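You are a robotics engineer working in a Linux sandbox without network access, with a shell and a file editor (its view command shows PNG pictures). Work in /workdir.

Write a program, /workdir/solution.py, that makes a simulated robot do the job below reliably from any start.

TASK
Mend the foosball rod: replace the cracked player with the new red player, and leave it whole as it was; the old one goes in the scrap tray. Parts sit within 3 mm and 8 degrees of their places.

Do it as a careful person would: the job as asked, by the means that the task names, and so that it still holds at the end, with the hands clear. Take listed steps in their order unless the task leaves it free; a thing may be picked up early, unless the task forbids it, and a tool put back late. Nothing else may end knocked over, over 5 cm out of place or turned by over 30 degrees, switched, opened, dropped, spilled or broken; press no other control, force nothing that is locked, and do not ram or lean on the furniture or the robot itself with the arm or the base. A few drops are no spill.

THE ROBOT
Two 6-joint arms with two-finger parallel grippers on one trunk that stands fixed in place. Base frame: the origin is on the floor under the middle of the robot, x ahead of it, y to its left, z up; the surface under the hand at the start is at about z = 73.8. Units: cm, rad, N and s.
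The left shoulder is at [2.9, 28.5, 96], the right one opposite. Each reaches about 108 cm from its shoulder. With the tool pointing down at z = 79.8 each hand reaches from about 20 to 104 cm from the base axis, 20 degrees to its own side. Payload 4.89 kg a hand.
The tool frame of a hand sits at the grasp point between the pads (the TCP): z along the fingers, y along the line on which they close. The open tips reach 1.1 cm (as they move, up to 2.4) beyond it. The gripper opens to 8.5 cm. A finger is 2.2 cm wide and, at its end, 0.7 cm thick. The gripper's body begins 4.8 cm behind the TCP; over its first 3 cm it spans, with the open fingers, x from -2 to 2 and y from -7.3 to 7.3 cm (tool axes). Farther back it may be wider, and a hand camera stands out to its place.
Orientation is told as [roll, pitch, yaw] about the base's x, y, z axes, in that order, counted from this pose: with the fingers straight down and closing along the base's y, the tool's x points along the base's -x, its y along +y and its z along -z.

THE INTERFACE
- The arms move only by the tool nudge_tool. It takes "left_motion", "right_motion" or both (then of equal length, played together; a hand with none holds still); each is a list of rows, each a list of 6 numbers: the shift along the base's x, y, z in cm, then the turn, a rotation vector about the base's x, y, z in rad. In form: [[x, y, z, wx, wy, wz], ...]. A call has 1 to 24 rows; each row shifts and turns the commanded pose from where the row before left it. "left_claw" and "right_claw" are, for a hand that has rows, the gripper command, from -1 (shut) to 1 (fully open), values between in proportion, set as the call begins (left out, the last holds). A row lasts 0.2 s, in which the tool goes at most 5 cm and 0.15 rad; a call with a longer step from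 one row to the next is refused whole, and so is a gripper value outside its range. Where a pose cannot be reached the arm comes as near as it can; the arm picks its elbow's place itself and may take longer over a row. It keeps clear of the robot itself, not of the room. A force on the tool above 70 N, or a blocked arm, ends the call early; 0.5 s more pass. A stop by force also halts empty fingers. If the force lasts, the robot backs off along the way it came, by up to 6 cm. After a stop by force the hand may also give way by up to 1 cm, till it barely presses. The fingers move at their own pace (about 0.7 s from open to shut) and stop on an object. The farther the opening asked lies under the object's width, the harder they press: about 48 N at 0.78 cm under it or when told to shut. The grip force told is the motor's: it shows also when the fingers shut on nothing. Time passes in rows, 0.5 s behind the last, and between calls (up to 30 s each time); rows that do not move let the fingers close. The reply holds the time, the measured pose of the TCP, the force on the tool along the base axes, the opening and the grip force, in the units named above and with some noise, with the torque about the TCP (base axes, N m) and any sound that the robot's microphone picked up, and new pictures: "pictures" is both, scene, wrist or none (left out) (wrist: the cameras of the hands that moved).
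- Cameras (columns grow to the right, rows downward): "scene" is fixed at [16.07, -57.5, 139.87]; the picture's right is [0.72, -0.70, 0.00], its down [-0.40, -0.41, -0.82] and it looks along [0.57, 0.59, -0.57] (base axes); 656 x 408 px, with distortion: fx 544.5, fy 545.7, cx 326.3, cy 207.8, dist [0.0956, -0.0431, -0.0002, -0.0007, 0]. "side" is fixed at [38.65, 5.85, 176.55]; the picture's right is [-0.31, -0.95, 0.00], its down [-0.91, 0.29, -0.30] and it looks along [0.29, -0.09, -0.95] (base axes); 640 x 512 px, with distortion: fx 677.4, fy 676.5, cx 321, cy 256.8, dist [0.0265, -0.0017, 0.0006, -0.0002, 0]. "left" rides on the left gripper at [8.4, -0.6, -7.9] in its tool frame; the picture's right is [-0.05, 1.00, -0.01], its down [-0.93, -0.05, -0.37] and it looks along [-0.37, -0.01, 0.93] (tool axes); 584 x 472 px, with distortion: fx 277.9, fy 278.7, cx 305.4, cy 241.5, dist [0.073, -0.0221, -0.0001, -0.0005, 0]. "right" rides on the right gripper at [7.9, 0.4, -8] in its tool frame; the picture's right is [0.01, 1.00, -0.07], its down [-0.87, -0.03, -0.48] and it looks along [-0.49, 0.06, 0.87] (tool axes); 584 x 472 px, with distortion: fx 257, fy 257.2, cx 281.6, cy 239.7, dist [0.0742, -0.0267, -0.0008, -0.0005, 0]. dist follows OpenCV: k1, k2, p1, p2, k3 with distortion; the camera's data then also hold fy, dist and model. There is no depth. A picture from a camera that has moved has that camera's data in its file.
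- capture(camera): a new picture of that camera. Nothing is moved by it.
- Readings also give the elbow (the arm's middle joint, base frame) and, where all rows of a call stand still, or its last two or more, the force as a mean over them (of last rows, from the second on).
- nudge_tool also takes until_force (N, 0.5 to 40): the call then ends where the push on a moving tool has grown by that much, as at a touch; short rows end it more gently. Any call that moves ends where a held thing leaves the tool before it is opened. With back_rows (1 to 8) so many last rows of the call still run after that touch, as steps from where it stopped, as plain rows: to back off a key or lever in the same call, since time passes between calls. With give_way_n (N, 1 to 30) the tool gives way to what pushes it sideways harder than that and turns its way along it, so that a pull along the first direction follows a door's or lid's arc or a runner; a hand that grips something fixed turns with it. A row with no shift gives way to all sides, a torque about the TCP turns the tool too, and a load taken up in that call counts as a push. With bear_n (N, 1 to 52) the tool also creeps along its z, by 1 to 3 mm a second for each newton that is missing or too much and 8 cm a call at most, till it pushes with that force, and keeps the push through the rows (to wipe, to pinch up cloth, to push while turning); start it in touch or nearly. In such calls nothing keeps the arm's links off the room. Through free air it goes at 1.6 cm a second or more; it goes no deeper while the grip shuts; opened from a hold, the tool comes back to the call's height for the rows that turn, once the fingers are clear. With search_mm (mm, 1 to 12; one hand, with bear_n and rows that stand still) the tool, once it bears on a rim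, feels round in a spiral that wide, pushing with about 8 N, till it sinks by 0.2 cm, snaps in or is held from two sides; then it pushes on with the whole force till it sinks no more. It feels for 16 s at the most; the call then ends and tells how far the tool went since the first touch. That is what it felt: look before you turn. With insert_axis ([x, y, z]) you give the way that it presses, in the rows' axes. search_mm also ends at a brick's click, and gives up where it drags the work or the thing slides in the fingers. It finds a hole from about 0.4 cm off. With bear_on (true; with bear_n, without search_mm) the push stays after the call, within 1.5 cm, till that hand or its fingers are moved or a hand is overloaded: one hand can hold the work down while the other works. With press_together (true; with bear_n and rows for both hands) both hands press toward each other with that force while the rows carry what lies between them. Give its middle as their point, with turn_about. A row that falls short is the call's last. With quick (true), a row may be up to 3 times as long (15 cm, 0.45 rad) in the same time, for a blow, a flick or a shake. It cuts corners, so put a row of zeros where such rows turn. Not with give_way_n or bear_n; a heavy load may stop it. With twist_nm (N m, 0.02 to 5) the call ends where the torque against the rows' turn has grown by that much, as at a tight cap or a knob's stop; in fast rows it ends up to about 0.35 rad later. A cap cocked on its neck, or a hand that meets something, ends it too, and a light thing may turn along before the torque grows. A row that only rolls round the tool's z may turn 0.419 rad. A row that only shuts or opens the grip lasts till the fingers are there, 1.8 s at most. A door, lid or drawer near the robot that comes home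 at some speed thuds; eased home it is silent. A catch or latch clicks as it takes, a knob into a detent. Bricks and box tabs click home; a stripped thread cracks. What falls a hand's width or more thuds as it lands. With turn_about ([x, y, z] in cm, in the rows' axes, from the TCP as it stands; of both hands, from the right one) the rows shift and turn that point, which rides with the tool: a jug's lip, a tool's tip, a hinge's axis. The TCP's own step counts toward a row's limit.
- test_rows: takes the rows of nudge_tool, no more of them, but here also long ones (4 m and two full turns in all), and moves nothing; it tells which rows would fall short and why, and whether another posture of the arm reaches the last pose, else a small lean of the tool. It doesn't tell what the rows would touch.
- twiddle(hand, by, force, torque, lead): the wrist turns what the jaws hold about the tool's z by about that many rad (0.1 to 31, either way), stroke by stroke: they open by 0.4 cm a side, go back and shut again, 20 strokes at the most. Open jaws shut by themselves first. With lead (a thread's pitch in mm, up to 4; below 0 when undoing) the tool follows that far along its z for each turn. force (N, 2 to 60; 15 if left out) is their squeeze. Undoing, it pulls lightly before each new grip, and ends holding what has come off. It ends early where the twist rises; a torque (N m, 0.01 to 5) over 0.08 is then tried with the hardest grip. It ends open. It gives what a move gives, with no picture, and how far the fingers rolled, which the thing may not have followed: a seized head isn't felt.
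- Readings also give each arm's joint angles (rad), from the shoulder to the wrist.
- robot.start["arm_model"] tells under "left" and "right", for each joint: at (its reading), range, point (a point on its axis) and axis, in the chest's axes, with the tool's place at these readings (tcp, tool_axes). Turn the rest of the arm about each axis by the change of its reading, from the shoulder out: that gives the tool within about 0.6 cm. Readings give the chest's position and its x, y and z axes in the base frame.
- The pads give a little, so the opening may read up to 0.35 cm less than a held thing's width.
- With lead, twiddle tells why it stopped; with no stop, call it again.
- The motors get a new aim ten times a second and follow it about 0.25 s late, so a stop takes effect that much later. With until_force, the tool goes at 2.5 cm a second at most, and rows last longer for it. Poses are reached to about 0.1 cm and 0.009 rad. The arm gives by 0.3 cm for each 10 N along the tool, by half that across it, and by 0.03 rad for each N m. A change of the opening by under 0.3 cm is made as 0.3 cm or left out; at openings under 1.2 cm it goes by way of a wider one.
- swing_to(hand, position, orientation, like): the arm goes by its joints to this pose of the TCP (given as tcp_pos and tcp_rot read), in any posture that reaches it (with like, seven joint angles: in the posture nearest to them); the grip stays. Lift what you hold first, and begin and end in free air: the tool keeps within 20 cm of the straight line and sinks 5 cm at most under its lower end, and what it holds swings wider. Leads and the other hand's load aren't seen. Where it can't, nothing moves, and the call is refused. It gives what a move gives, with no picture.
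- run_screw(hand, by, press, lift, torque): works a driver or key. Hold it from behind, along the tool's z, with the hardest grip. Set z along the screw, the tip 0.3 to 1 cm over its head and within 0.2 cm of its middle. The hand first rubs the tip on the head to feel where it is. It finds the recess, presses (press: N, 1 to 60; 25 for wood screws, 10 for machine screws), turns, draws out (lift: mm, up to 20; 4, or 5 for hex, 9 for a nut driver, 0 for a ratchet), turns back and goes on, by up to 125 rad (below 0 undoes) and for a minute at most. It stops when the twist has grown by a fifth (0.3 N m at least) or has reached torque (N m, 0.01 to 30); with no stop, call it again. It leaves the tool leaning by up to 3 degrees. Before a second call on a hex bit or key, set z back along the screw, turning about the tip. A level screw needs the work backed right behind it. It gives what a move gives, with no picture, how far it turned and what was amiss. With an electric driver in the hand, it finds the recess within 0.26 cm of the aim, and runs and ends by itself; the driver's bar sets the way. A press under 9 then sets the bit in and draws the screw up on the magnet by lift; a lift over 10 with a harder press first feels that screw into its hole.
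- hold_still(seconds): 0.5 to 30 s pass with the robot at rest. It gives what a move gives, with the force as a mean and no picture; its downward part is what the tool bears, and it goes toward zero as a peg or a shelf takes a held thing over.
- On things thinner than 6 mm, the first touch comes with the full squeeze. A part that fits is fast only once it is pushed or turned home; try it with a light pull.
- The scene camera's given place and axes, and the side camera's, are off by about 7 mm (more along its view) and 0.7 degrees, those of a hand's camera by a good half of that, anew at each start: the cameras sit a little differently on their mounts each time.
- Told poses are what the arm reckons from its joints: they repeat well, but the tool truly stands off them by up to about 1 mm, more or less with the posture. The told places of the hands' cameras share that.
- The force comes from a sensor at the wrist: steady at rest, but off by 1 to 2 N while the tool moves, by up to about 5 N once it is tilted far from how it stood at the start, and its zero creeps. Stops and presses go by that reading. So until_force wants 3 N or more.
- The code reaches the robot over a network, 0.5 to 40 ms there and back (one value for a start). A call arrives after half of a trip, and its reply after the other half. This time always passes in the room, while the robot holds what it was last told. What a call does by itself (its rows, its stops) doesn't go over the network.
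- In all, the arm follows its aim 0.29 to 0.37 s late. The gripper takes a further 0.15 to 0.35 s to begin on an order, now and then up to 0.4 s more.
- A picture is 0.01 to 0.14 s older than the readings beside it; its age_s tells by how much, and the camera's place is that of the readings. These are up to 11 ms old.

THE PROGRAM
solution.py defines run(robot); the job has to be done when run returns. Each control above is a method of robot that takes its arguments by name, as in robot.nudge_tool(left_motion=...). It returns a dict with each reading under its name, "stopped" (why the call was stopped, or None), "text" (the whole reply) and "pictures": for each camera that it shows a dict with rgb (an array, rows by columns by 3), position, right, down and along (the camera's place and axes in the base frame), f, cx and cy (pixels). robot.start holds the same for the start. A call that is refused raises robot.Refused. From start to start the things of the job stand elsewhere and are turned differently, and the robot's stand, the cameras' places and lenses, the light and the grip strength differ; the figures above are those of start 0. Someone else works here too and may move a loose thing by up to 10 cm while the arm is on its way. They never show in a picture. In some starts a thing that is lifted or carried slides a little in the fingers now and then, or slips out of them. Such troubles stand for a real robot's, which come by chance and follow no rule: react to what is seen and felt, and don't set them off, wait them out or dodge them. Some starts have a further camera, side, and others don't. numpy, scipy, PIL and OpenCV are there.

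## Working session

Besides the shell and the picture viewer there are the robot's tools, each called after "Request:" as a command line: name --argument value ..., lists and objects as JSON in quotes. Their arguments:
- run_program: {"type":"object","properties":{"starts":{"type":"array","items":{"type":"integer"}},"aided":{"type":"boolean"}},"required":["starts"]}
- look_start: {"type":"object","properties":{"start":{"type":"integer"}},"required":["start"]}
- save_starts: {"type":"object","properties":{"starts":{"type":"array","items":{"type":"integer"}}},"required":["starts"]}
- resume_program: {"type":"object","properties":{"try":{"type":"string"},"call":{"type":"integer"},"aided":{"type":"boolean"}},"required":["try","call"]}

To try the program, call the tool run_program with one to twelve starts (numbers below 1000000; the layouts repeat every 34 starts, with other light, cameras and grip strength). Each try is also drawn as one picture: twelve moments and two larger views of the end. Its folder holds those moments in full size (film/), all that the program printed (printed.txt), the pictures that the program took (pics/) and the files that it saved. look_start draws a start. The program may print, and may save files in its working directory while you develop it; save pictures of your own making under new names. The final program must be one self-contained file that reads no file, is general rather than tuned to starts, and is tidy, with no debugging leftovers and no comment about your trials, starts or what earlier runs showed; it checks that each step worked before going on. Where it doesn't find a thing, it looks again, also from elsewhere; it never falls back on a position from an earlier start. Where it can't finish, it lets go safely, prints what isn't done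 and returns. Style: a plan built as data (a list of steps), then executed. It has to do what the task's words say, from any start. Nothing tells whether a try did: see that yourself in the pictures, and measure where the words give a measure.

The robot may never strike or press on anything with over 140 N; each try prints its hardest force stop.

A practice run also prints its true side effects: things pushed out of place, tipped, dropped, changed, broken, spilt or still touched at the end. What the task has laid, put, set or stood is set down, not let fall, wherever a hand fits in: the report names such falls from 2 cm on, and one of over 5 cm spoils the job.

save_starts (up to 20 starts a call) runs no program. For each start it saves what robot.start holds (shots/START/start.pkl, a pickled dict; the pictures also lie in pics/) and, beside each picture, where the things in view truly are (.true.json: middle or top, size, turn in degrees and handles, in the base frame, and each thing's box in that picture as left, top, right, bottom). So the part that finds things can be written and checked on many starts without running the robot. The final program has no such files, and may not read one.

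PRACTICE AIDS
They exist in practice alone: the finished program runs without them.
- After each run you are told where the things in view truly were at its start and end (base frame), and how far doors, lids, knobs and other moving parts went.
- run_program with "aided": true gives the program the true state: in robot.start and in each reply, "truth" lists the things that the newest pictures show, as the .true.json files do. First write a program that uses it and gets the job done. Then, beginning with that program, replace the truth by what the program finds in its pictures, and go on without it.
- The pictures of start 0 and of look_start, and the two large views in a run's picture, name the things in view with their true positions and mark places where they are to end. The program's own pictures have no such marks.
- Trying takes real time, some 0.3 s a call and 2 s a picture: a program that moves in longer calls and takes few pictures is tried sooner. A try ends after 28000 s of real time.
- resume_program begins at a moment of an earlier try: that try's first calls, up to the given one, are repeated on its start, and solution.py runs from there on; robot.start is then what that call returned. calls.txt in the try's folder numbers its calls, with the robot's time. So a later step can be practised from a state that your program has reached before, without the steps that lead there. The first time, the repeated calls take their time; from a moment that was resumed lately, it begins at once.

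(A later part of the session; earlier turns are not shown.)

```bash
cd /workdir && cat src/p1_geometry.py src/p2_*.py
```

```text
"""Mend the foosball rod.

The grip, bumper, top player and spacer come off the upright rod and are parked on the bench,
the cracked player goes into the scrap tray, and the new player and the parked parts go back on.

Things are found by matching models of their shapes to the pictures. A pose is a 4x4 matrix in
the base frame. A hand always keeps its jaws' line level, so it is told by a "stance" of five
numbers: x, y, z, heading and tilt. Units: cm, rad, N.
"""
from contextlib import suppress
from dataclasses import dataclass, replace
from functools import cache
from itertools import chain, islice, pairwise, product

import cv2
import numpy as np
from scipy.sparse.csgraph import dijkstra
from scipy.spatial.transform import Rotation

# ------------------------------------------------------------------------------------ geometry

UP = np.array([0.0, 0.0, 1.0])
DEG = np.pi / 180
QUARTER = np.pi / 2


def frame(shift=(0, 0, 0), turn=(0, 0, 0)):
    """The pose with this position and this rotation vector."""
    pose = np.eye(4)
    pose[:3, :3] = cv2.Rodrigues(np.array(turn, float))[0]
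    pose[:3, 3] = shift
    return pose


def carry(pose, points):
    """Points given in a pose's own axes, in the axes that the pose is given in."""
    return np.asarray(points, float) @ pose[:3, :3].T + pose[:3, 3]


def moved(pose, shift=(0, 0, 0), turn=(0, 0, 0)):
    """A pose turned about its own origin and shifted, both in the base's axes."""
    return frame(pose[:3, 3] + shift, turn) @ frame(-pose[:3, 3]) @ pose


def slid(pose, by):
    """A pose slid over the bench by (x, y, yaw)."""
    return moved(pose, (by[0], by[1], 0), UP * by[2])


def upright(pose):
    return abs(pose[2, 2]) > 0.7


def bearing(vector):
    return np.arctan2(vector[1], vector[0])


def toward(heading):
    return np.stack([np.cos(heading), np.sin(heading), 0.0 * heading], -1)


def wrap(angle):
    return (angle + np.pi) % (2 * np.pi) - np.pi


def length(vectors):
    return np.linalg.norm(vectors, axis=-1)


def unit(vectors):
    return vectors / np.maximum(length(vectors), 1e-9)[..., None]


def grid(*axes):
    """Every combination of the axes' values, one to a row."""
    return np.stack(np.meshgrid(*axes, indexing="ij"), -1).reshape(-1, len(axes)).astype(float)


# -------------------------------------------------------------------------------------- shapes

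BORE = 0.45      # radius


@dataclass(eq=False)
class Solid:
    """A convex piece of a thing, and the colour by which it stands out from its surroundings."""
    colour: str | None
    corners: np.ndarray
    facing: np.ndarray | None = None     # only for a mark on a face: the way that the face looks

    def at(self, pose):
        facing = None if self.facing is None else pose[:3, :3] @ self.facing
        return Solid(self.colour, carry(pose, self.corners), facing)


def block(colour, x, half_y, z, rounding=0.12):
    inset = np.array([rounding, -rounding])
    core = grid(x + inset, (-half_y, half_y) + inset, z + inset)
    outward = np.sign(core - core.mean(0))[:, None] * unit(grid((0, 1), (0, 1), (0, 1))[1:])
    return Solid(colour, (core[:, None] + rounding * outward).reshape(-1, 3))


def lathe(colour, profile, x=0.0, y=0.0):
    """A solid of revolution about an upright axis, from (radius, height) pairs."""
    angles = np.arange(0, 360, 15) * DEG
    return Solid(colour, np.array([(x + r * np.cos(a), y + r * np.sin(a), z)
                                   for r, z in profile for a in angles]))


def ball(colour, x, radius):
    angles = np.arange(-80, 81, 20) * DEG
    return lathe(colour, radius * np.c_[np.cos(angles), np.sin(angles)], x)


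def discs(colour, radius, *heights):
    """Round marks on the end faces at these heights."""
    return [replace(lathe(colour, [(radius, z)]), facing=np.sign(z) * UP) for z in heights]


def placed(solids, pose):
    return [solid.at(pose) for solid in solids]


def player_solids(leg):
    return [block("red", (-1.05, 1.3), 0.8, (-1, 1)),
            ball("red", -1.77, 0.68),
            block("white", (1.3, 2.35), 0.73, (-0.85, 0.85)),
            block(leg, (2.35, 4.05), 0.44, (-0.6, 0.6)),
            block("black", (4.05, 5.0), 0.58, (-1, 1)),
            *discs("dark", BORE, -1, 1)]


@dataclass(eq=False)
class Kind:
    """A kind of part. Its origin is the middle of its bore, z the bore, x toward a player's feet."""
    solids: list
    widths: tuple                # between the jaws, along x, y and z
    hold_at: float               # height over the origin at which the jaws take it
    bite: float                  # how far the finger tips reach past that point
    squeeze: float = np.inf      # the jaws are asked to close so much farther; rubber takes little
    round: bool = True
    press_fit: bool = False      # closed at the top, and pushed onto the rod's end

    def __post_init__(self):
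        self.corners = np.vstack([solid.corners for solid in self.solids])
        self.low, self.high = self.corners.min(0), self.corners.max(0)
        self.middle, self.size = (self.low + self.high) / 2, self.high - self.low

    def resting(self, pose, level):
        """The pose raised or lowered until the part rests on this level."""
        return moved(pose, UP * (level - carry(pose, self.corners)[:, 2].min()))

    def laid(self, attitude, spot, yaw):
        """The pose in which it is turned by `yaw` and rests with its middle over a spot."""
        pose = moved(attitude, turn=UP * yaw)
        return self.resting(moved(pose, spot - carry(pose, self.middle)), spot[2])

    def shows_yaw(self, pose):
        return not (self.round and upright(pose))

    def from_above(self, pose):
        """Its solids, with no colour for those so far under its top that they hardly show."""
        tops = [carry(pose, solid.corners)[:, 2].max() for solid in self.solids]
        return [solid if top > max(tops) - 3 else replace(solid, colour=None)
                for solid, top in zip(self.solids, tops)]

    def faces(self):
        """The ways it can rest: with its z, its x or its y plumb."""
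        return [frame(), frame(turn=(0, QUARTER, 0)), frame(turn=(QUARTER, 0, 0))][:2 if self.round else 3]


PLAYER_ENDS = [(4.5, 1.16), (-1.77, 1.36)]       # the foot's and the head's place along x, and width
PLAYER = Kind(player_solids("red"), (7.45, 1.7, 2.0), 0.0, 0.7, round=False)
CRACKED = Kind(player_solids(None), (7.45, 1.7, 2.0), 0.0, 0.7, round=False)
SPACER = Kind([lathe("white", [(0.75, -1.8), (0.75, 1.8)]),
               *discs("white", 0.75, -1.8, 1.8), *discs("dark", BORE, -1.8, 1.8)],
              (1.48, 1.48, 3.6), 0.3, 1.2)
BUMPER = Kind([lathe("black", [(0.93, -0.9), (1.13, -0.4), (1.13, 0.4), (0.93, 0.9)]),
               *discs(None, 0.93, -0.9, 0.9), *discs("black", BORE, -0.9, 0.9)],
              (2.26, 2.26, 1.8), 0.0, 0.7, squeeze=0.36)
GRIP = Kind([lathe("black", [(1.08, -3.0), (1.27, 0.5), (1.22, 3.3), (0.7, 3.65), (0.1, 3.75)]),
             lathe("black", [(1.3, -3.75), (1.3, -3.2)]), *discs(None, 1.15, 3.35)],
            (2.54, 2.54, 7.5), 1.3, 1.5, press_fit=True)

# The stand's origin is on the bench under the rod; x points as the players' feet, y to the back.
STAND = [block("green", (-5.48, 5.48), 3.48, (0, 0.6)),
         block("green", (-1.9, 1.9), 1.6, (0.6, 3.25))]
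STAND += [lathe(None, [(0.32, 0.65), (0.2, 0.8)], x, y) for x in (-4.6, 4.6) for y in (-2.6, 2.6)]
ROD_TOP, ROD_WIDTH = 24.4, 0.8
STACK = {"lower bumper": (BUMPER, 4.3), "bottom player": (PLAYER, 6.18),
         "lower spacer": (SPACER, 8.97), "cracked player": (CRACKED, 11.75),
         "spacer": (SPACER, 14.55), "top player": (PLAYER, 17.34),
         "bumper": (BUMPER, 19.24), "grip": (GRIP, 25.15)}
WHOLE_ROD = STAND + [solid for kind, seat in STACK.values()
                     for solid in placed(kind.solids, frame(UP * seat))]

TRAY_HALF, TRAY_RIM, TRAY_FLOOR = np.array([6.5, 5.0]), 2.8, 0.35
TRAY = [Solid("grey", np.vstack([lathe(None, [(0.8, 0.1), (1.0, TRAY_RIM)], x, y).corners
                                 for x, y in grid((-1, 1), (-1, 1)) * (TRAY_HALF - 1)]))]
TRAY_WALLS = [Solid(None, side * grid(x, y, (TRAY_FLOOR, TRAY_RIM))) for side in ((1, 1, 1), (-1, -1, 1))
              for x, y in (((5.9, 6.5), (-5, 5)), ((-6.5, 6.5), (4.4, 5)))]

# The leaflet's origin is the middle of its front edge. It leans back, and bears a dark panel.
LEAFLET_LEAN = frame(UP * 0.15, (62 * DEG, 0, 0))
LEAFLET = placed([Solid(None, grid((-21, 21), np.linspace(0, 29.7, 7), (0,))),
                  Solid("dark", grid((4.8, 15.5), (1.35, 8.1), (0,)), UP)], LEAFLET_LEAN)
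LEAFLET_PRINT = placed([Solid(None, grid((x, x + 10.5), (y, y + 9), (0,)))
                        for x, y in grid(np.arange(-21, 21, 10.5), (2.7, 11.7, 20.7))], LEAFLET_LEAN)
```

```bash
cd /workdir && cat src/p3_vision.py
```

```text
# -------------------------------------------------------------------------------------- vision

# Brightness, red against green, and green against blue, from the logarithms of R, G and B.
OPPONENTS = np.array([[0.33, 0.45, 0.22], [1, -1, 0], [0, 1, -1]], np.float32)
EDGE_WEIGHTS = np.array([1.0, 1.6, 0.9], np.float32)
COLOURS = ("red", "green", "black", "white", "grey", "dark")


def sample(image, pixels):
    """The image's values at fractional pixels, given as an array of shape (n, m, 2)."""
    return cv2.remap(image, np.clip(pixels, -9, 9999).astype(np.float32), None, cv2.INTER_LINEAR,
                     borderMode=cv2.BORDER_REPLICATE)


class View:
    """A picture with its camera's geometry.

    `mount` is the correction to the camera's told pose, shared by all pictures of that camera.
    `hand` holds the spheres (x, y, z, radius) of the gripper that carries it.
    """

    def __init__(self, picture, mount=None, hand=()):
        self.picture = picture
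        self.mount = np.eye(4) if mount is None else mount
        self.hand = hand
        axes = np.column_stack([picture[name] for name in ("right", "down", "along")])
        self.told = frame(picture["position"], Rotation.from_matrix(axes).as_rotvec())
        self.size = picture["rgb"].shape[:2]
        self.tones = np.log(picture["rgb"].astype(np.float32) + 16) @ OPPONENTS.T
        self.colours = self._colours()
        self._slopes = {}

    @property
    def pose(self):
        return self.told @ self.mount

    def _colours(self):
        """How far each pixel stands out from its surroundings in each of COLOURS, -1 to 1."""
        coarse = cv2.resize(self.picture["rgb"], None, fx=0.25, fy=0.25,
                            interpolation=cv2.INTER_AREA)
        ground = cv2.resize(cv2.medianBlur(coarse, 35), self.size[::-1])
        ground = np.log(ground.astype(np.float32) + 16) @ OPPONENTS.T
        light, red, yellow = np.moveaxis(cv2.GaussianBlur(self.tones, (0, 0), 0.8) - ground, -1, 0)
        grey, dark = -(red + yellow) / 0.25, -light / 0.45
        pale = np.maximum(grey, -red / 0.15) + np.maximum(light, 0) / 0.3
        maps = (red / 0.3, -red / 0.3, np.minimum(dark, (0.2 - red) / 0.1),
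                np.minimum(pale, (light + 0.5) / 0.3), grey, dark)
        return np.tanh(1.3 * np.stack(maps, -1))

    def slopes(self, blur):
        """The products xx, xy and yy of the picture's gradients at about this blur."""
        blur = 0.8 * 2.0 ** np.clip(np.round(np.log2(blur / 0.8)), 0, 3)
        if blur not in self._slopes:
            soft = cv2.GaussianBlur(self.tones * EDGE_WEIGHTS, (0, 0), blur) * np.hypot(blur, 0.9)
            dy, dx = np.gradient(soft, axis=(0, 1))
            self._slopes[blur] = np.stack([dx * dx, dx * dy, dy * dy], -1).sum(2).astype("f")
        return self._slopes[blur]

    def contrast(self, pixels, normals, blur=0.8):
        """How strong an edge crosses these normals at these pixels; a clear one has 1 or more."""
        xx, xy, yy = np.moveaxis(sample(self.slopes(blur), pixels), -1, 0)
        nx, ny = normals[..., 0], normals[..., 1]
        across = xx * nx * nx + 2 * xy * nx * ny + yy * ny * ny
        return np.sqrt(np.maximum(across - 1.5 * (xx + yy - across), 0)) / 0.1

    def project(self, points):
        return self.pixels(carry(np.linalg.inv(self.pose), points))

    def pixels(self, local):
        """Pixels of points that are given in the camera's axes."""
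        data = self.picture
        k1, k2, p1, p2, k3 = data.get("dist", np.zeros(5))
        depth = np.maximum(local[..., 2], 0.3)
        x, y = local[..., 0] / depth, local[..., 1] / depth
        r2 = np.minimum(x * x + y * y, 3.0)
        gain = 1 + r2 * (k1 + r2 * (k2 + r2 * k3)) + 2 * (p1 * y + p2 * x)
        return np.stack([data["f"] * (x * gain + p2 * r2) + data["cx"],
                         data.get("fy", data["f"]) * (y * gain + p1 * r2) + data["cy"]], -1)

    def distance(self, points):
        return length(points - self.pose[:3, 3])

    def scale(self, point):
        """Pixels to a centimetre at this point."""
        return self.picture["f"] / self.distance(point)

    def index(self, pixels):
        """Row and column of the nearest pixel in the picture."""
        return (np.clip(pixels[..., 1] + 0.5, 0, self.size[0] - 1).astype(int),
                np.clip(pixels[..., 0] + 0.5, 0, self.size[1] - 1).astype(int))

    def paint(self, solids):
        """Which solid shows at each pixel (-1: none), and the corners round each one's outline."""
        labels = np.full(self.size, -1, np.int16)
        rims = {}
        rays = [solid.corners.mean(0) - self.pose[:3, 3] for solid in solids]
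        bodies = [i for i, solid in enumerate(solids) if solid.facing is None]
        marks = [i for i, solid in enumerate(solids)
                 if solid.facing is not None and unit(rays[i]) @ solid.facing < -0.25]
        for i in sorted(bodies, key=lambda i: -length(rays[i])) + marks:
            pixels = np.clip(self.project(solids[i].corners), -3000, 3000).astype(np.float32)
            hull = cv2.convexHull(pixels, returnPoints=False)[:, 0]
            cv2.fillConvexPoly(labels, np.round(pixels[hull] * 8).astype(np.int32), int(i), shift=3)
            rims[i] = solids[i].corners[hull]
        return labels, rims

    def sight(self, screens=()):
        """The pixels that show neither the camera's own hand nor one of these solids."""
        clear = (self.paint(screens)[0] < 0).astype(np.uint8)
        shell = unit(grid(*[(-1, -0.4, 0.4, 1)] * 3))
        for sphere in self.hand:
            pixels = np.clip(self.project(sphere[:3] + sphere[3] * shell), -3000, 3000)
            cv2.fillConvexPoly(clear, cv2.convexHull(pixels.astype(np.int32)), 0)
        clear[[0, -1]] = clear[:, [0, -1]] = 0
        return cv2.erode(clear, np.ones((5, 5), np.uint8)).astype(bool)


def colour_points(solid, outline, count):
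    """Where a solid shows its colour. White does so only on top: its sides mirror the bench."""
    share = 0.6
    if solid.colour == "white":
        heights = solid.corners[:, 2]
        share, outline = 0.8, solid.corners[heights > heights.max() - 0.3]
    spokes = outline[np.linspace(0, len(outline) - 1, count + 1).astype(int)[1:]] - outline.mean(0)
    return outline.mean(0) + share * spokes


class Sketch:
    """What a view should show of some solids: points on their outlines and inside them."""

    def __init__(self, view, solids, sight):
        self.view = view
        labels, rims = view.paint(solids)
        points, ahead, owners = [], [], []
        self.patches = {}
        for i, rim in rims.items():
            loop = np.vstack([rim, rim[:1]])
            way = np.r_[0, np.cumsum(length(np.diff(view.project(loop), axis=0)))]
            stops = np.linspace(0, way[-1], int(np.clip(way[-1] / 4, 12, 90)), endpoint=False)
            for found, offset in ((points, 0.2), (ahead, 0.4)):
                found.append(np.column_stack([np.interp(stops + offset, way, c) for c in loop.T]))
            owners += [i] * len(stops)
            if solids[i].colour:
                inner = colour_points(solids[i], points[-1], 12)
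                at = view.index(view.project(inner))
                shown = (labels[at] == i) & sight[at]
                self.patches.setdefault(solids[i].colour, []).extend(inner[shown])
        points, owners = np.vstack(points), np.array(owners)
        pixels = view.project(points)
        normals = unit(view.project(np.vstack(ahead)) - pixels)[:, ::-1] * (1, -1)
        front = labels[view.index(pixels - 1.3 * normals)] == owners
        shown = front & sight[view.index(pixels)]
        self.share = shown.sum() / max(front.sum(), 1) if shown.sum() > 5 else 0.0
        self.points, self.normals, self.owners = points[shown], normals[shown], owners[shown]

    def profiles(self, offsets, shift=(0, 0)):
        """The contrast found at these distances out from each outline point."""
        normals = self.normals[:, None]
        pixels = self.view.project(self.points)[:, None] + shift + normals * offsets[:, None]
        return self.view.contrast(pixels, normals)

    def best_shift(self, reach):
        """The shift in the picture, of so many pixels at most, that lays the outline on edges."""
        shifts = grid(*[np.arange(-reach, reach + 1)] * 2)
        pixels = self.view.project(self.points) + shifts[:, None]
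        return shifts[np.tanh(self.view.contrast(pixels, self.normals)).sum(1).argmax()]

    def edges(self, reach, shift=(0, 0)):
        """For each outline point the pixel of the nearest good edge, and how sure that is."""
        offsets = np.arange(-reach, reach + 0.01, 0.25)
        strength = cv2.GaussianBlur(self.profiles(offsets, shift), (9, 1), 2)
        inner = strength[:, 1:-1]
        peaks = np.where((inner >= strength[:, :-2]) & (inner > strength[:, 2:]), inner, 0)
        best = (np.tanh(peaks) * np.exp(-(offsets[1:-1] / reach) ** 2)).argmax(1)
        pixels = self.view.project(self.points) + shift + self.normals * offsets[best + 1, None]
        return pixels, np.tanh(peaks[np.arange(len(best)), best]) ** 2


def solve(misfit, guess, spread, sureness, tolerance):
    """Robust least squares: the values, within about `spread` of zero, with the least misfit."""
    values = np.array(guess, float)
    for _ in range(4):
        errors = misfit(values)
        slopes = np.column_stack([(misfit(values + step) - errors) / 1e-4
                                  for step in 1e-4 * np.eye(len(values))])
        weighted = slopes.T * sureness / (1 + (errors / tolerance) ** 2)
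        values -= np.linalg.solve(weighted @ slopes + np.diag(spread ** -2.0),
                                  weighted @ errors + values / spread ** 2)
    return values


def fit(solids, pose_of, spread, views, screens=(), mount_of=None, jump=0.0):
    """Draw the solids' outlines onto the edges in the views; return the values that do so.

    `pose_of(values)` places the solids; `mount_of(values)`, if given, moves the camera on its
    mount. The first guess, all zeros, may be off by `jump` cm in any picture.
    """
    spread = np.array(spread, float)
    values = np.zeros(len(spread))
    sights = [view.sight(screens) for view in views]
    for turn, reach in enumerate((3.0, 3.0, 2.5, 2.0, 2.0)):
        pose, matches, sureness = pose_of(values), [], []
        for view, sight in zip(views, sights):
            sketch = Sketch(view, placed(solids, pose), sight)
            if sketch.share:
                leap = min(int(jump * view.scale(sketch.points.mean(0))), 25) if turn == 0 else 0
                pixels, sure = sketch.edges(reach, sketch.best_shift(leap))
                own = carry(np.linalg.inv(pose), sketch.points)
                matches.append((view, own, sketch.normals, pixels))
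                sureness.append(sure)
        if not matches:
            break

        def misfit(trial, matches=matches):
            errors = []
            for view, own, normals, pixels in matches:
                camera = view.told @ mount_of(trial) if mount_of else view.pose
                drawn = view.pixels(carry(np.linalg.inv(camera) @ pose_of(trial), own))
                errors.append(((drawn - pixels) * normals).sum(1))
            return np.concatenate(errors)

        values = solve(misfit, values, spread, np.concatenate(sureness), 0.7 if turn else 3.0)
        if mount_of:
            views[0].mount[:] = mount_of(values)
    return values


def slide_points(points, pose, slides):
    """Where points of a thing at this pose come to by each slide (x, y, yaw)."""
    x, y, z = (np.asarray(points) - pose[:3, 3]).T
    dx, dy, yaw = slides.T[..., None]
    cos, sin = np.cos(yaw), np.sin(yaw)
    return np.stack([cos * x - sin * y + dx, sin * x + cos * y + dy, z + 0 * yaw], -1) + pose[:3, 3]


def rate_colours(solids, pose, slides, views, sights):
    """A quick rating of each slide of a thing, by its colours alone."""
    patches = {}
    for solid in placed(solids, pose):
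        if solid.colour and (solid.facing is None or solid.facing[2] > 0.3):
            spread = solid.colour == "white" or np.ptp(solid.corners, axis=0).max() > 3
            patches.setdefault(solid.colour, []).extend(
                colour_points(solid, solid.corners, 7) if spread else [solid.corners.mean(0)])
    ratings = []
    for colour, points in patches.items():
        points, total, weight = slide_points(points, pose, slides), 0.0, 0.0
        for view, sight in zip(views, sights):
            at = view.index(view.project(points))
            shown = sight[at]
            total += (view.colours[(*at, COLOURS.index(colour))] * shown).mean(1)
            weight += shown.mean(1)
        ratings.append(total / np.maximum(weight, 0.75))
    return (np.mean(ratings, 0) + np.min(ratings, 0)) / 2


def all_round(strengths, normals):
    """The mean strength of an outline's edges; it is low where those of one direction lack."""
    moments = normals[:, :, None] * normals[:, None]
    found, full = np.linalg.det(np.tensordot(strengths, moments, 1)), np.linalg.det(moments.sum(0))
    return np.sqrt(np.abs(found) / (full + 1e-6))


def rate(solids, pose, slides, views, sights, blur=0.0):
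    """How well each slide of a thing matches the views' edges and colours, at best 1."""
    total, shares = np.zeros(len(slides)), [1e-9]
    for view, sight in zip(views, sights):
        sketch = Sketch(view, placed(solids, pose), sight)
        if sketch.share:
            pixels = view.project(slide_points(sketch.points, pose, slides))
            softness = max(blur * view.scale(pose[:3, 3]), 0.8)
            edges = all_round(np.tanh(view.contrast(pixels, sketch.normals, softness)), sketch.normals)
            colours = [view.colours[(*view.index(view.project(slide_points(points, pose, slides))),
                                     COLOURS.index(colour))].mean(1)
                       for colour, points in sketch.patches.items() if points]
            total += sketch.share * edges * (1 + sum(colours) / max(len(colours), 1)) / 2
            shares.append(sketch.share)
    return total / sum(shares) * min(max(shares) / 0.75, 1)


def sharpen(solids, guesses, views, screens, step, turns=True):
    """Work rough guesses, good to a step or two, down to the best one. Returns it with its rating."""
    sights = [view.sight(screens) for view in views]
    for pitch, twist, keep in ((1, 8, 10), (0.6, 5, 5), (0.3, 2.5, 2), (0.12, 1, 1)):
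        around = grid(*[np.arange(-3, 4) * pitch * step] * 2,
                      np.arange(-1, 2) * twist * DEG if turns else [0])
        ratings = [rate(solids, guess, around, views, sights, 0.6 * pitch * step)
                   for guess in guesses]
        best = np.argsort([-rating.max() for rating in ratings])[:keep]
        guesses = [slid(guesses[i], around[ratings[i].argmax()]) for i in best]
    return guesses[0], ratings[best[0]].max()


def locate(solids, poses, slides, views, screens=(), step=0.6, tries=12):
    """Find a thing among the given slides of the given poses, which lie `step` cm apart.

    Returns the best pose and its rating.
    """
    sights = [view.sight(screens) for view in views]
    guesses = []
    for start in poses:
        rough = rate_colours(solids, start, slides, views, sights)
        for _ in range(tries):
            near = length(slides[:, :2] - slides[rough.argmax(), :2]) < 3.5 * step
            order = np.flatnonzero(near)[np.argsort(-rough[near])]
            best_of_yaw = np.sort(np.unique(slides[order, 2], return_index=True)[1])
            guesses += [slid(start, slides[i]) for i in order[best_of_yaw[:72 // tries]]]
            rough[near] -= 2
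    return sharpen(solids, guesses, views, screens, step, turns=slides[:, 2].any())


def rating_of(match):
    return match[1]


def rating_at(solids, pose, views, screens=()):
    return rate(solids, pose, np.zeros((1, 3)), views, [view.sight(screens) for view in views])[0]


def settle(solids, pose, views, screens, turns=True):
    """Refine the pose of a thing that rests on the bench. Returns it with its rating."""
    spread = (0.3, 0.3, 0.1 if turns else 1e-4)
    pose = slid(pose, fit(solids, lambda by: slid(pose, by), spread, views, screens))
    return pose, rating_at(solids, pose, views, screens)


def follow_up(solids, pose, views, screens, turns=True):
    """Find a thing again within a centimetre or two of its last pose."""
    guesses = [slid(pose, (0, 0, yaw * DEG)) for yaw in ((0, -12, 12) if turns else (0,))]
    found = sharpen(solids, guesses, views, screens, 0.4, turns)[0]
    return max((settle(solids, guess, views, screens, turns) for guess in (pose, found)), key=rating_of)


def match_faces(kind, origin, level, slides, views, screens, tries):
    """Matches for a part that rests on a level, among slides from an origin.

    Its faces and its ends may look much alike, so each is tried again where the best match lies.
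    """
    found = []
    for face in kind.faces():
        among = slides if kind.shows_yaw(face) else slides[slides[:, 2] == 0]
        start = kind.resting(origin @ face, level)
        pose = locate(kind.from_above(face), [start], among, views, screens, tries=tries)[0]
        found.append(settle(kind.solids, pose, views, screens))
    spot = np.r_[carry(max(found, key=rating_of)[0], kind.middle)[:2], level]
    for face in kind.faces():
        yaws = np.arange(0, 360 if kind.shows_yaw(face) else 1, 20) * DEG
        pose = sharpen(kind.solids, [kind.laid(face, spot, yaw) for yaw in yaws], views, screens, 0.25)[0]
        found.append(settle(kind.solids, pose, views, screens))
    about_face = slid(max(found, key=rating_of)[0], (0, 0, np.pi))
    return found + [follow_up(kind.solids, about_face, views, screens)]
```

```bash
cd /workdir && cat src/p4_motion.py
```

```text
# -------------------------------------------------------------------------------------- motion

UPPER_ARM, FOREARM, WRIST_OFFSET, WRIST_LINK, WRIST_TO_TCP = 42.5, 39.2, 13.4, 10.0, 24.2
LONGEST_STRETCH = 80.7
WIDE_OPEN = 8.5
PAD_HALF = 1.1
EMPTY_PACE, LADEN_PACE = (4.0, 4.0, 4.0), (1.8, 1.8, 3.5)     # cm to a row along x, y and z


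class Setback(Exception):
    """A step went wrong in a way that another look and another try may mend."""


class GiveUp(Exception):
    """The job can't be finished."""


def tool_pose(stances):
    """The tool's pose in a stance: its fingers lean from straight down toward the heading."""
    stances = np.asarray(stances, float)
    ahead, tilt = toward(stances[..., 3]), stances[..., 4, None]
    pose = np.tile(np.eye(4), stances.shape[:-1] + (1, 1))
    pose[..., :3, :] = np.stack([-ahead * np.cos(tilt) - UP * np.sin(tilt), np.cross(UP, ahead),
                                 ahead * np.sin(tilt) - UP * np.cos(tilt), stances[..., :3]], -1)
    return pose


def stance_of(poses):
    heading = np.arctan2(-poses[..., 0, 1], poses[..., 1, 1])
    tilt = np.arctan2(-poses[..., 2, 0], -poses[..., 2, 2])
    return np.concatenate([poses[..., :3, 3], heading[..., None], tilt[..., None]], -1)


def raised(stances, height):
    return stances + np.multiply.outer(height, [0, 0, 1, 0, 0])


def backed(stances, distance):
    """Stances drawn back along the fingers."""
    stances = np.array(stances, float)
    stances[..., :3] -= distance * tool_pose(stances)[..., :3, 2]
    return stances


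def tip_reach(gap):
    """How far the finger tips reach past the TCP; they swing back as they open."""
    return np.sqrt(5.7 ** 2 - (gap / 2 - 0.55) ** 2) - 3.28


def finger_spheres(gap):
    """Spheres (x, y, z, radius), in the tool's axes, that fill the fingers at this opening."""
    y, tip = gap / 2, tip_reach(gap)
    finger = [(x, y + 0.38, tip - 0.4, 0.42) for x in (-0.7, 0, 0.7)]
    finger += [(x, y + 0.55, tip - back, 0.62) for x in (-0.55, 0.55) for back in (1.2, 2.1)]
    finger += [(0, y + 1.0, tip - 3.3, 1.3), (0, y + 1.9, tip - 4.9, 1.9),
               (0, 0.6 * y + 3.3, -4.5, 1.9), (0, 0.22 * y + 4.6, -6.5, 2.0), (0, 1.6, -6.6, 2.4)]
    return np.vstack([finger, np.array(finger) * (1, -1, 1, 1)])


def spheres_at(poses, spheres):
    centres = spheres[:, :3] @ np.swapaxes(poses[..., :3, :3], -1, -2) + poses[..., None, :3, 3]
    return np.concatenate([centres, np.broadcast_to(spheres[:, 3:], centres.shape[:-1] + (1,))], -1)


def part_spheres(kind, pose):
    """A row of spheres that covers a part at this pose."""
    half = kind.size / 2
    radius = np.sort(half)[1]
    end = np.eye(3)[half.argmax()] * (half.max() - 0.8 * radius)
    centres = carry(pose, kind.middle + np.linspace(-1, 1, 5)[:, None] * end)
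    return np.c_[centres, np.full(5, 1.1 * radius)]


class Boxes:
    """Things to keep clear of, as upright or leaning boxes: (pose, low corner, high corner)."""

    def __init__(self, boxes):
        self.boxes = [(np.linalg.inv(pose @ frame(np.add(low, high) / 2)), np.subtract(high, low) / 2)
                      for pose, low, high in boxes]

    def distance(self, points):
        flat = np.reshape(points, (-1, 3))
        nearest = np.full(len(flat), 1e4)
        for inverse, half in self.boxes:
            outside = np.maximum(np.abs(carry(inverse, flat)) - half, 0)
            nearest = np.minimum(nearest, np.einsum("ij,ij->i", outside, outside))
        return np.sqrt(nearest).reshape(np.shape(points)[:-1])


class Arm:
    """One arm with its gripper and its camera."""

    def __init__(self, robot, side):
        self.robot, self.side = robot, side
        self.reply = robot.start
        self.mirror = 1 if side == "right" else -1
        self.base = np.add(robot.start["chest position"], robot.start["arm_model"][side]["point"][0])
        self.mount = np.eye(4)
        self.calibrated = False
        self.load = None         # the part in the fingers
        self.hold = None         # its pose in the tool's axes
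        self.sag = 0.0           # how much lower than that it may hang
        self.heard_snap = False  # since it was taken
        camera = robot.start["pictures"].get(side) or robot.capture(camera=side)["pictures"][side]
        lens = np.array(camera["position"])
        self.lens, housing = carry(np.linalg.inv(self.tool), [lens, lens - 1.4 * camera["along"]])
        self.body = np.array([(*housing, 2.9), (5.0, 0, -11.5, 2.2), (0, 0, -11.5, 4.3),
                              *grid([-4.4], (-0.8, 0.8), (-9.3, -11.2), [1.5]),
                              (0, 0, -15.5, 4.8), (0, 0, -20, 5.3), (0, 0, -25, 6.5)])

    def reading(self, name):
        return np.array(self.reply[f"{self.side}_{name}"])

    @property
    def tool(self):
        turn = Rotation.from_euler("xyz", self.reading("tcp_rot")).as_rotvec()
        return frame(self.reading("tcp_pos"), turn) @ np.diag([-1.0, 1, -1, 1])

    @property
    def stance(self):
        return self.unwound(stance_of(self.tool))

    @property
    def gap(self):
        return float(self.reading("finger_gap"))

    @property
    def holding(self):
        """Whether the jaws press on something thicker than the bare rod."""
        return (self.gap > ROD_WIDTH + 0.25 and self.reading("finger_force") > 2
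                and "left the tool" not in (self.reply["stopped"] or ""))

    def swing(self, stances):
        """How far the heading is turned from the plane in which the arm bends."""
        wrist = backed(stances, WRIST_TO_TCP)[..., :2] - self.base[:2]
        aside = np.arcsin(np.minimum(WRIST_OFFSET / length(wrist), 1))
        return wrap(stances[..., 3] - np.arctan2(wrist[..., 1], wrist[..., 0]) + self.mirror * aside)

    def unwound(self, stances):
        """The stances with headings counted the way round that the wrist can turn."""
        stances = np.array(stances, float)
        swing = self.swing(stances)
        stances[..., 3] = wrap(stances[..., 3] - swing) + swing
        return stances

    def posture(self, stances):
        """The shoulder's distance to the wrist (inf past a joint's range), and spheres round it."""
        poses, wrist = tool_pose(stances), backed(stances, WRIST_TO_TCP)[:, :3]
        inward = self.mirror * toward(stances[:, 3] - self.swing(stances) + QUARTER)
        link = self.mirror * np.cross(poses[:, :3, 2], inward)
        sound = (length(link) > 0.35) & ((unit(link) * poses[:, :3, 0]).sum(1) < np.cos(0.25))
        knuckle = wrist - WRIST_LINK * unit(link)
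        root = knuckle - WRIST_OFFSET * inward
        stretch = length(root - self.base)
        joints = np.stack([knuckle, (knuckle + root) / 2, root], 1)
        return (np.where(sound & (stretch > 25), stretch, np.inf),
                np.concatenate([joints, np.full((len(stances), 3, 1), 7.0)], -1))

    def room(self, stances, gap, boxes, level, extra=()):
        """Each stance's clearance from the boxes, or -1 where it is out of reach or too low."""
        stretch, joints = self.posture(stances)
        hand = np.vstack([finger_spheres(gap), self.body, *extra])
        spheres = np.concatenate([spheres_at(tool_pose(stances), hand), joints], 1)
        height = (spheres[..., 2] - spheres[..., 3]).min(1) - level
        possible = (stretch < LONGEST_STRETCH) & (height > 0.05)
        room = np.full(len(stances), -1.0)
        spheres = spheres[possible]
        room[possible] = (boxes.distance(spheres[..., :3]) - spheres[..., 3]).min(1)
        return room

    def look(self):
        """A new picture from this hand's camera."""
        return self.view(self.robot.capture(camera=self.side)["pictures"][self.side])

    def view(self, picture):
        hand = np.vstack([finger_spheres(self.gap), *self.load_spheres()])
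        return View(picture, self.mount, spheres_at(self.tool, hand))

    def take(self, part, hold):
        self.load, self.hold, self.sag, self.heard_snap = part, hold, 0.0, False

    def load_spheres(self):
        return [part_spheres(self.load.kind, self.hold)] if self.load else []

    def nudge(self, rows, gap=None, **options):
        """Play rows of motion. Returns why they were stopped, if they were."""
        if gap is not None:
            options[f"{self.side}_claw"] = float(np.clip(2 * gap / WIDE_OPEN - 1, -1, 1))
        for batch in np.array_split(np.array(rows, float), -(-len(rows) // 24)):
            try:
                self.reply = self.robot.nudge_tool(**{f"{self.side}_motion": batch.tolist()}, **options)
            except self.robot.Refused as refusal:
                raise Setback(f"a move was refused: {refusal}") from refusal
            stopped = self.reply["stopped"]
            self.heard_snap |= "snap" in self.reply["text"]
            if self.load and not self.holding:
                raise Setback(f"the {self.load.name} slipped out of the fingers")
            if stopped:
                return stopped
        return None

    def stay(self, rows=2, **options):
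        return self.nudge(np.zeros((rows, 6)), **options)

    def shift(self, by, pace, **options):
        """Go straight, `pace` cm to a row, without turning."""
        count = max(int(np.ceil(length(by) / pace)), 1)
        return self.nudge([np.r_[by, 0, 0, 0] / count] * count, **options)

    def follow(self, stances, **options):
        poses = np.concatenate([[self.tool], tool_pose(stances)])
        turns = Rotation.from_matrix(poses[1:, :3, :3] @ np.swapaxes(poses[:-1, :3, :3], 1, 2))
        return self.nudge(np.c_[np.diff(poses[:, :3, 3], axis=0), turns.as_rotvec()], **options)

    def trim(self, stance):
        """Come exactly to a stance that is near and in free air."""
        stance = self.unwound(stance)
        for _ in range(3):
            error = stance - self.stance
            if length(error[:2]) < 0.06 and np.abs(error[2:] * (1, 10, 10)).max() < 0.12:
                break
            self.follow(leg(self.stance, stance))


def rows_for(way, pace=EMPTY_PACE):
    """How many rows a change of stance takes."""
    return np.maximum(length(way[..., :3] / pace), length(way[..., 3:]) / 0.135)


def leg(start, end, pace=EMPTY_PACE):
    """The stances, one to a row, of a straight move that begins and ends gently."""
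    rows = rows_for(end - start, pace)
    ramp = [0.3, 0.7] if rows > 1 else [0.3]
    steps = np.r_[ramp, np.ones(max(int(np.ceil(rows - 2)), 0)), ramp[::-1]]
    return start + (end - start) * (np.cumsum(steps) / steps.sum())[:, None]


def route(arm, goal, room):
    """A short way to a stance that keeps clear, as `room(stances)` tells, or None."""
    ends = np.array([arm.stance, arm.unwound(goal)])
    room_at_ends = np.clip(room(ends), -0.5, 2.0)
    if room_at_ends[1] < 0:
        return None

    def free(stances):
        """The clearance wanted grows with the distance from the ends, which may be tight."""
        gone = length((stances[:, None] - ends) * (1, 1, 1, 5, 5))
        return room(stances) > np.minimum((0.7 * room_at_ends - 0.3 + 0.1 * gone).min(1), 2.2)

    @cache
    def clear(i, j):
        count = int(3.3 * rows_for(stops[j] - stops[i])) + 2
        return free(np.linspace(stops[i], stops[j], count)[1:]).all()

    asides = [0 * UP] + [far * toward(turn * DEG) for far in (7, 18) for turn in range(0, 360, 60)]
    detours = np.array([np.r_[aside + up * UP, 0, 0] for aside in asides for up in (0, 6, 13, 21, 30)])
    untilted = ends * (1, 1, 1, 1, 0)
    detours = np.vstack([end + detours[1:] for end in ends] + [end + detours[1::3] for end in untilted])
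    stops = np.vstack([ends, detours[free(detours)]])
    costs = rows_for(stops[:, None] - stops) + 0.02 * length(stops[:, None] - stops) + 2
    while True:
        before = dijkstra(costs, indices=0, return_predecessors=True)[1]
        if before[1] < 0:
            return None
        path = [1]
        while path[0]:
            path.insert(0, before[path[0]])
        blocked = [pair for pair in pairwise(path) if not clear(*pair)]
        if not blocked:
            pace = LADEN_PACE if arm.load else EMPTY_PACE
            return np.vstack([leg(stops[i], stops[j], pace) for i, j in pairwise(path)])
        costs[tuple(np.transpose(blocked))] = np.inf
```

```bash
cd /workdir && cat src/p5_bench.py
```

```text
# ----------------------------------------------------------------------------------- the bench

BENCH_LEVEL = 74.0                                  # roughly; it is measured at the stand
WORK_AREA = np.array([(-40.0, -24.0), (37.0, 30.0)])  # round the stand, in its axes


@dataclass(eq=False)
class Part:
    name: str
    kind: Kind
    seat: float                     # height of its middle when it is on the rod
    on_rod: bool = True
    pose: np.ndarray | None = None  # where it lies when it is off the rod, if that is known


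class Bench:
    """What is known of the things on the bench."""

    def __init__(self):
        self.stand = self.leaflet = self.tray = None
        self.bare_spots = np.zeros((0, 3))
        self.parts = {name: Part(name, kind, seat) for name, (kind, seat) in STACK.items()}
        self.parts["new player"] = Part("new player", PLAYER, STACK["cracked player"][1], False)

    @property
    def level(self):
        return BENCH_LEVEL if self.stand is None else self.stand[2, 3]

    def seat(self, part):
        return self.stand @ frame(UP * part.seat)

    def pose(self, part):
        return self.seat(part) if part.on_rod else part.pose

    def others(self, but):
        """The parts whose poses are known, with these poses."""
        known = [(part, self.pose(part)) for part in self.parts.values() if part is not but]
        return [(part, pose) for part, pose in known if pose is not None]

    def in_tray(self, points):
        return (np.abs(carry(np.linalg.inv(self.tray), points)[..., :2]) < TRAY_HALF).all(-1)

    def is_aside(self, part):
        return not part.on_rod and upright(part.pose)

    def is_scrapped(self, part):
        return not part.on_rod and self.in_tray(carry(part.pose, part.kind.corners)).all()

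    def rod(self, twisted=None, twist=0.0):
        """The solids of the stand and what is on its rod, in the stand's axes."""
        return STAND + [solid for part in self.parts.values() if part.on_rod for solid in
                        placed(part.kind.solids, frame(UP * part.seat, UP * twist * (part is twisted)))]

    def boxes(self, but=None):
        """Everything to keep clear of, with margins, except the bench's top and one part."""
        if self.stand is None:
            return Boxes([(frame(), (45, -150, 0), (150, 150, BENCH_LEVEL + 30.5))])
        (left, _), (right, _) = WORK_AREA
        boxes = [(self.stand, low, high) for low, high in (
            ((-5.6, -3.6, 0), (5.6, 3.6, 0.8)), ((-3.5, -1.7, 0), (2.1, 1.7, 3.4)),
            ((-0.45, -0.45, 0), (0.45, 0.45, ROD_TOP)),
            # Other people's work lies to both sides, and a wall is at the back.
            ((-120, -30, 0), (left - 2, 50, 6)), ((right, -30, 0), (120, 50, 6)),
            ((-120, 10, 0), (left - 4, 50, 28)), ((right + 10, 10, 0), (120, 50, 28)),
            ((-120, 42, 0), (120, 80, 40)))]
        if self.leaflet is None:
            boxes.append((self.stand, (-20, 10, 0), (50, 50, 27)))
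        else:
            boxes.append((self.leaflet @ LEAFLET_LEAN, (-22, 4, -8), (22, 30.5, 1)))
            boxes.append((self.leaflet @ LEAFLET_LEAN, (-22, 0, -8), (22, 4, 0.3)))
            boxes.append((self.leaflet, (-22, 0, 0), (22, 20, 1)))
        if self.tray is not None and but != "tray":
            outer, inner = TRAY_HALF + 0.3, TRAY_HALF - 0.6
            for turn, corner in product((0, np.pi), ((inner[0], -outer[1]), (-outer[0], inner[1]))):
                boxes.append((self.tray @ frame(turn=UP * turn), (*corner, 0), (*outer, TRAY_RIM + 0.2)))
        boxes += [(pose, part.kind.low - 0.15, part.kind.high + 0.15) for part, pose in self.others(but)]
        return Boxes(boxes)

    def screens(self, but=None):
        """The solids that may hide one part, or the tray."""
        solids = placed(STAND[:2], self.stand)
        for part, pose in self.others(but):
            solids += placed(part.kind.solids, pose)
        if self.tray is not None and but != "tray":
            solids += placed(TRAY_WALLS, self.tray)
        return solids + ([] if self.leaflet is None else placed(LEAFLET_PRINT, self.leaflet))

    def search_slides(self, step, yaws, but):
        """Slides from the stand to every free place of the work area."""
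        spots = carry(self.stand, grid(*[np.arange(a, b, step) for a, b in WORK_AREA.T], [1.0]))
        spots = spots[self.boxes(but).distance(spots) > 0.15] - self.stand[:3, 3]
        return np.c_[np.repeat(spots[:, :2], len(yaws), 0), np.tile(yaws, len(spots))]

    def note_bare_spots(self, views):
        """Keep the spots near the stand round which the pictures show nothing but bench."""
        spots = carry(self.stand, grid(np.arange(-27, 28, 3), np.arange(-15, 10, 3), [0]))
        disc = grid(*[np.arange(-4, 5)] * 2, [0])
        points = spots[:, None] + disc[length(disc) < 4.5]
        wood = np.zeros(points.shape[:2], bool)
        for view in views:
            pixels = view.project(points)
            shown = view.sight(self.screens())[view.index(pixels)]
            if shown.any():
                tones = sample(cv2.GaussianBlur(view.tones, (0, 0), 1.5), pixels)
                light, red, yellow = np.moveaxis(tones - np.median(tones[shown], 0), -1, 0)
                wood |= shown & (light > -0.7) & (np.abs(red) < 0.16) & (np.abs(red + yellow) < 0.4)
        self.bare_spots = spots[wood.mean(1) > 0.93]

    def parking(self, part, attitude):
        """Poses, with their costs, in which a part may be set aside on the face of `attitude`."""
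        local = carry(np.linalg.inv(self.stand), self.bare_spots)
        room = self.boxes(part).distance(self.bare_spots + 0.5 * UP)
        # Near the rod, with room around it; and what can roll well back from the bench's edge.
        costs = (0.3 * np.maximum(8 - room, 0) + 0.05 * length(local)
                 + 0.15 * np.maximum((2 if part.kind.round else -9) - local[:, 1], 0))
        for other, pose in self.others(part):
            if not other.on_rod:
                costs += 0.08 * np.maximum(14 - length(self.bare_spots - pose[:3, 3]), 0)
        fits = np.flatnonzero(room > part.kind.size.max() / 2 + 0.8)
        return [(part.kind.laid(attitude, self.bare_spots[i], yaw), costs[i])
                for i in fits[np.argsort(costs[fits])[:40]] for yaw in np.arange(0, 360, 30) * DEG]

    def scrapping(self, part, attitude):
        """Poses, with their costs, in which a part lies well inside the tray."""
        goals = []
        for x, y, yaw in grid((-2, -1, 0, 1, 2), (-1.5, 0, 1.5), np.arange(0, 360, 15) * DEG):
            pose = part.kind.laid(attitude, carry(self.tray, (x, y, TRAY_FLOOR)), yaw)
            corners = carry(np.linalg.inv(self.tray) @ pose, part.kind.corners)
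            margin = (TRAY_HALF - np.abs(corners[:, :2])).min()
            if margin > 1.1:
                goals.append((pose, 2.7 - margin))
        return goals

    def standing_aside(self, part, _attitude):
        return self.parking(part, self.stand)

    def seating(self, part, _attitude):
        """Poses, with their costs, of a part on the rod. A round one is best turned as it was."""
        yaws = np.arange(0, 360, 30) if part.kind.round else [0]
        return [(slid(self.seat(part), (0, 0, yaw * DEG)), 2.0 * (yaw != 0)) for yaw in yaws]


# ---------------------------------------------------------------------------- choosing a grasp

STAND_OFF = 5.0                                     # from here the hand looks, then closes in
OVER_ROD, OVER_BENCH = 2.3, 4.5                     # how high a part is lifted before it travels
END_FOR_END = frame(turn=(np.pi, 0, 0))
ROD_TILTS = np.array([27, 34, 41]) * DEG            # these keep the gripper's body off the rod
BENCH_TILTS = np.array([10, 27, 38, -10, -30, -52]) * DEG


@dataclass
class Transfer:
    """One pick and one put."""
    cost: float
    arm: Arm
    hold: np.ndarray       # the part's pose in the tool's axes
    width: float           # of the part between the jaws
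    opening: float         # of the jaws as they come and go
    start: np.ndarray      # the part's pose before
    goal: np.ndarray | None = None

    def stance(self, pose):
        return stance_of(pose @ np.linalg.inv(self.hold))


def pinching(aims, width, bite, floor):
    """The stances whose finger tips, shut on this width, reach `bite` past the aims' points."""
    tips = backed(aims, -bite)
    tips[:, 2] = np.maximum(tips[:, 2], floor + 0.2 + PAD_HALF * np.abs(np.sin(tips[:, 4])))
    return backed(tips, tip_reach(width))


def grasps(kind, pose, at_rod):
    """The ways to take a part, as sets of (width between the jaws, stances, their costs).

    Away from the rod it may also be taken by its ends, and off the middle of the pads.
    """
    tilts, offsets = (ROD_TILTS, [0]) if at_rod else (BENCH_TILTS, [0, -0.5, 0.5, -1, 1])
    turns = np.array([-120, -90, -60, 60, 90, 120] if kind.round and upright(pose) else [-90, 90]) * DEG
    floor = carry(pose, kind.corners)[:, 2].min()
    for axis, width in enumerate(kind.widths):
        by_ends = axis == (2 if kind.round else 0)
        if abs(pose[2, axis]) < 0.3 and not (by_ends and at_rod):
            heading, tilt, offset = grid(bearing(pose[:3, axis]) + turns, tilts, offsets).T
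            middle = carry(pose, kind.middle if by_ends else UP * kind.hold_at)
            aims = np.c_[middle + offset[:, None] * toward(heading), heading, tilt]
            yield (width, pinching(aims, width, kind.bite, floor),
                   4 * by_ends + 2 * np.abs(tilt - tilts[0]) + 7 * np.abs(offset))


def strain(arm, stances, opening, boxes, level, lift, slack=0.0):
    """The cost of coming to each stance with open jaws and of lifting from it; inf if barred.

    With `slack`, the hand may use up so much of the boxes' margins at the very end of its way.
    """
    checks = [(stances, slack), (raised(stances, lift / 2), slack), (raised(stances, lift), slack),
              (backed(stances, STAND_OFF / 2), slack), (backed(stances, STAND_OFF), 0)]
    room, stretch = np.full(len(stances), 9.0), np.zeros(len(stances))
    for check, allowed in checks:
        alive = room > 0.15
        room[alive] = np.minimum(room[alive], arm.room(check[alive], opening, boxes, level) + allowed)
        stretch = np.maximum(stretch, arm.posture(check)[0])
    costs = (np.maximum(2.5 - room, 0) + 8 * np.maximum(0.6 - room, 0)
             + 0.3 * np.maximum(stretch - 75, 0) + 0.12 * arm.swing(stances) ** 2)
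    return np.where(room > 0.15, costs, np.inf)


def lift_for(bench, part, pose):
    """How far a part has to rise from this pose to be free, and whether it is on the rod there."""
    on_rod = length(pose[:3, 3] - bench.seat(part)[:3, 3]) < 0.5
    return (ROD_TOP + OVER_ROD - part.seat - part.kind.low[2] if on_rod else OVER_BENCH), on_rod


def picks(bench, arm, part, pose, for_rod, slack):
    """The grasps, cheapest first, by which one arm can take a part; they have no goal yet."""
    kind, boxes = part.kind, bench.boxes(part)
    lift, from_rod = lift_for(bench, part, pose)
    starts = [pose] if upright(pose) or kind.press_fit else [pose, pose @ END_FOR_END]
    found = []
    for width, stances, costs in grasps(kind, pose, from_rod or for_rod):
        openings = np.minimum(width + np.array([2.2, 0.9]), WIDE_OPEN)
        efforts = np.array([strain(arm, stances, opening, boxes, bench.level, lift, slack)
                            + costs + penalty for opening, penalty in zip(openings, (0, 1.5))])
        found += [Transfer(effort.min(), arm, np.linalg.inv(tool) @ start, width,
                           openings[effort.argmin()], start)
                  for tool, effort in zip(tool_pose(stances), efforts.T) if np.isfinite(effort).any()
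                  for start in starts]
    return sorted(found, key=lambda way: way.cost)


def puts(bench, part, way, goals):
    """The transfers, cheapest first, to those of the goals that can be reached with this grasp."""
    arm = way.arm
    targets = np.reshape([pose for pose, _ in goals], (-1, 4, 4))
    costs = np.array([cost for _, cost in goals])
    tools = targets @ np.linalg.inv(way.hold)
    stances = arm.unwound(stance_of(tools))
    sound = np.flatnonzero((np.abs(tools[:, 2, 1]) < 0.05) & (np.abs(stances[:, 4]) < 66 * DEG))
    if not len(sound):
        return []
    costs += way.cost + 0.15 * np.abs(stances[:, 3] - arm.unwound(way.stance(way.start))[3])
    costs[sound] += strain(arm, stances[sound], way.opening, bench.boxes(part), bench.level,
                           lift_for(bench, part, targets[0])[0])
    return [replace(way, cost=costs[i], goal=targets[i])
            for i in sound[np.argsort(costs[sound])] if np.isfinite(costs[i])]


def transfers(bench, arm, part, pose, goals, slack):
    """The ways, cheapest first, in which one arm can bring a part to one of the goals."""
    for_rod = bool(goals) and lift_for(bench, part, goals[0][0])[1]
    if not goals or (for_rod and not upright(pose)):
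        return []
    grips = picks(bench, arm, part, pose, for_rod, slack)
    useful = islice(filter(None, (puts(bench, part, way, goals) for way in grips)), 6)
    return sorted(chain(*useful), key=lambda way: way.cost)


def next_transfer(bench, arms, part, pose, goals_for, regrasps, slack=0.0):
    """The first transfer on a way to the goals with so many stops on the bench, or None."""
    if not regrasps:
        goals = goals_for(part, pose)
        return next((way for arm in arms for way in transfers(bench, arm, part, pose, goals, slack)), None)
    for arm, attitude in product(arms, [bench.stand] if upright(pose) else [bench.stand, pose]):
        tried = []
        for way in transfers(bench, arm, part, pose, bench.parking(part, attitude), slack):
            alike = any(np.allclose(way.goal[:3, :3], other[:3, :3], atol=0.1)
                        and length(way.goal[:3, 3] - other[:3, 3]) < 15 for other in tried)
            if not alike and len(tried) < 16 // regrasps ** 2:
                tried.append(way.goal)
                if next_transfer(bench, arms, part, way.goal, goals_for, regrasps - 1):
                    return way
    return None
```

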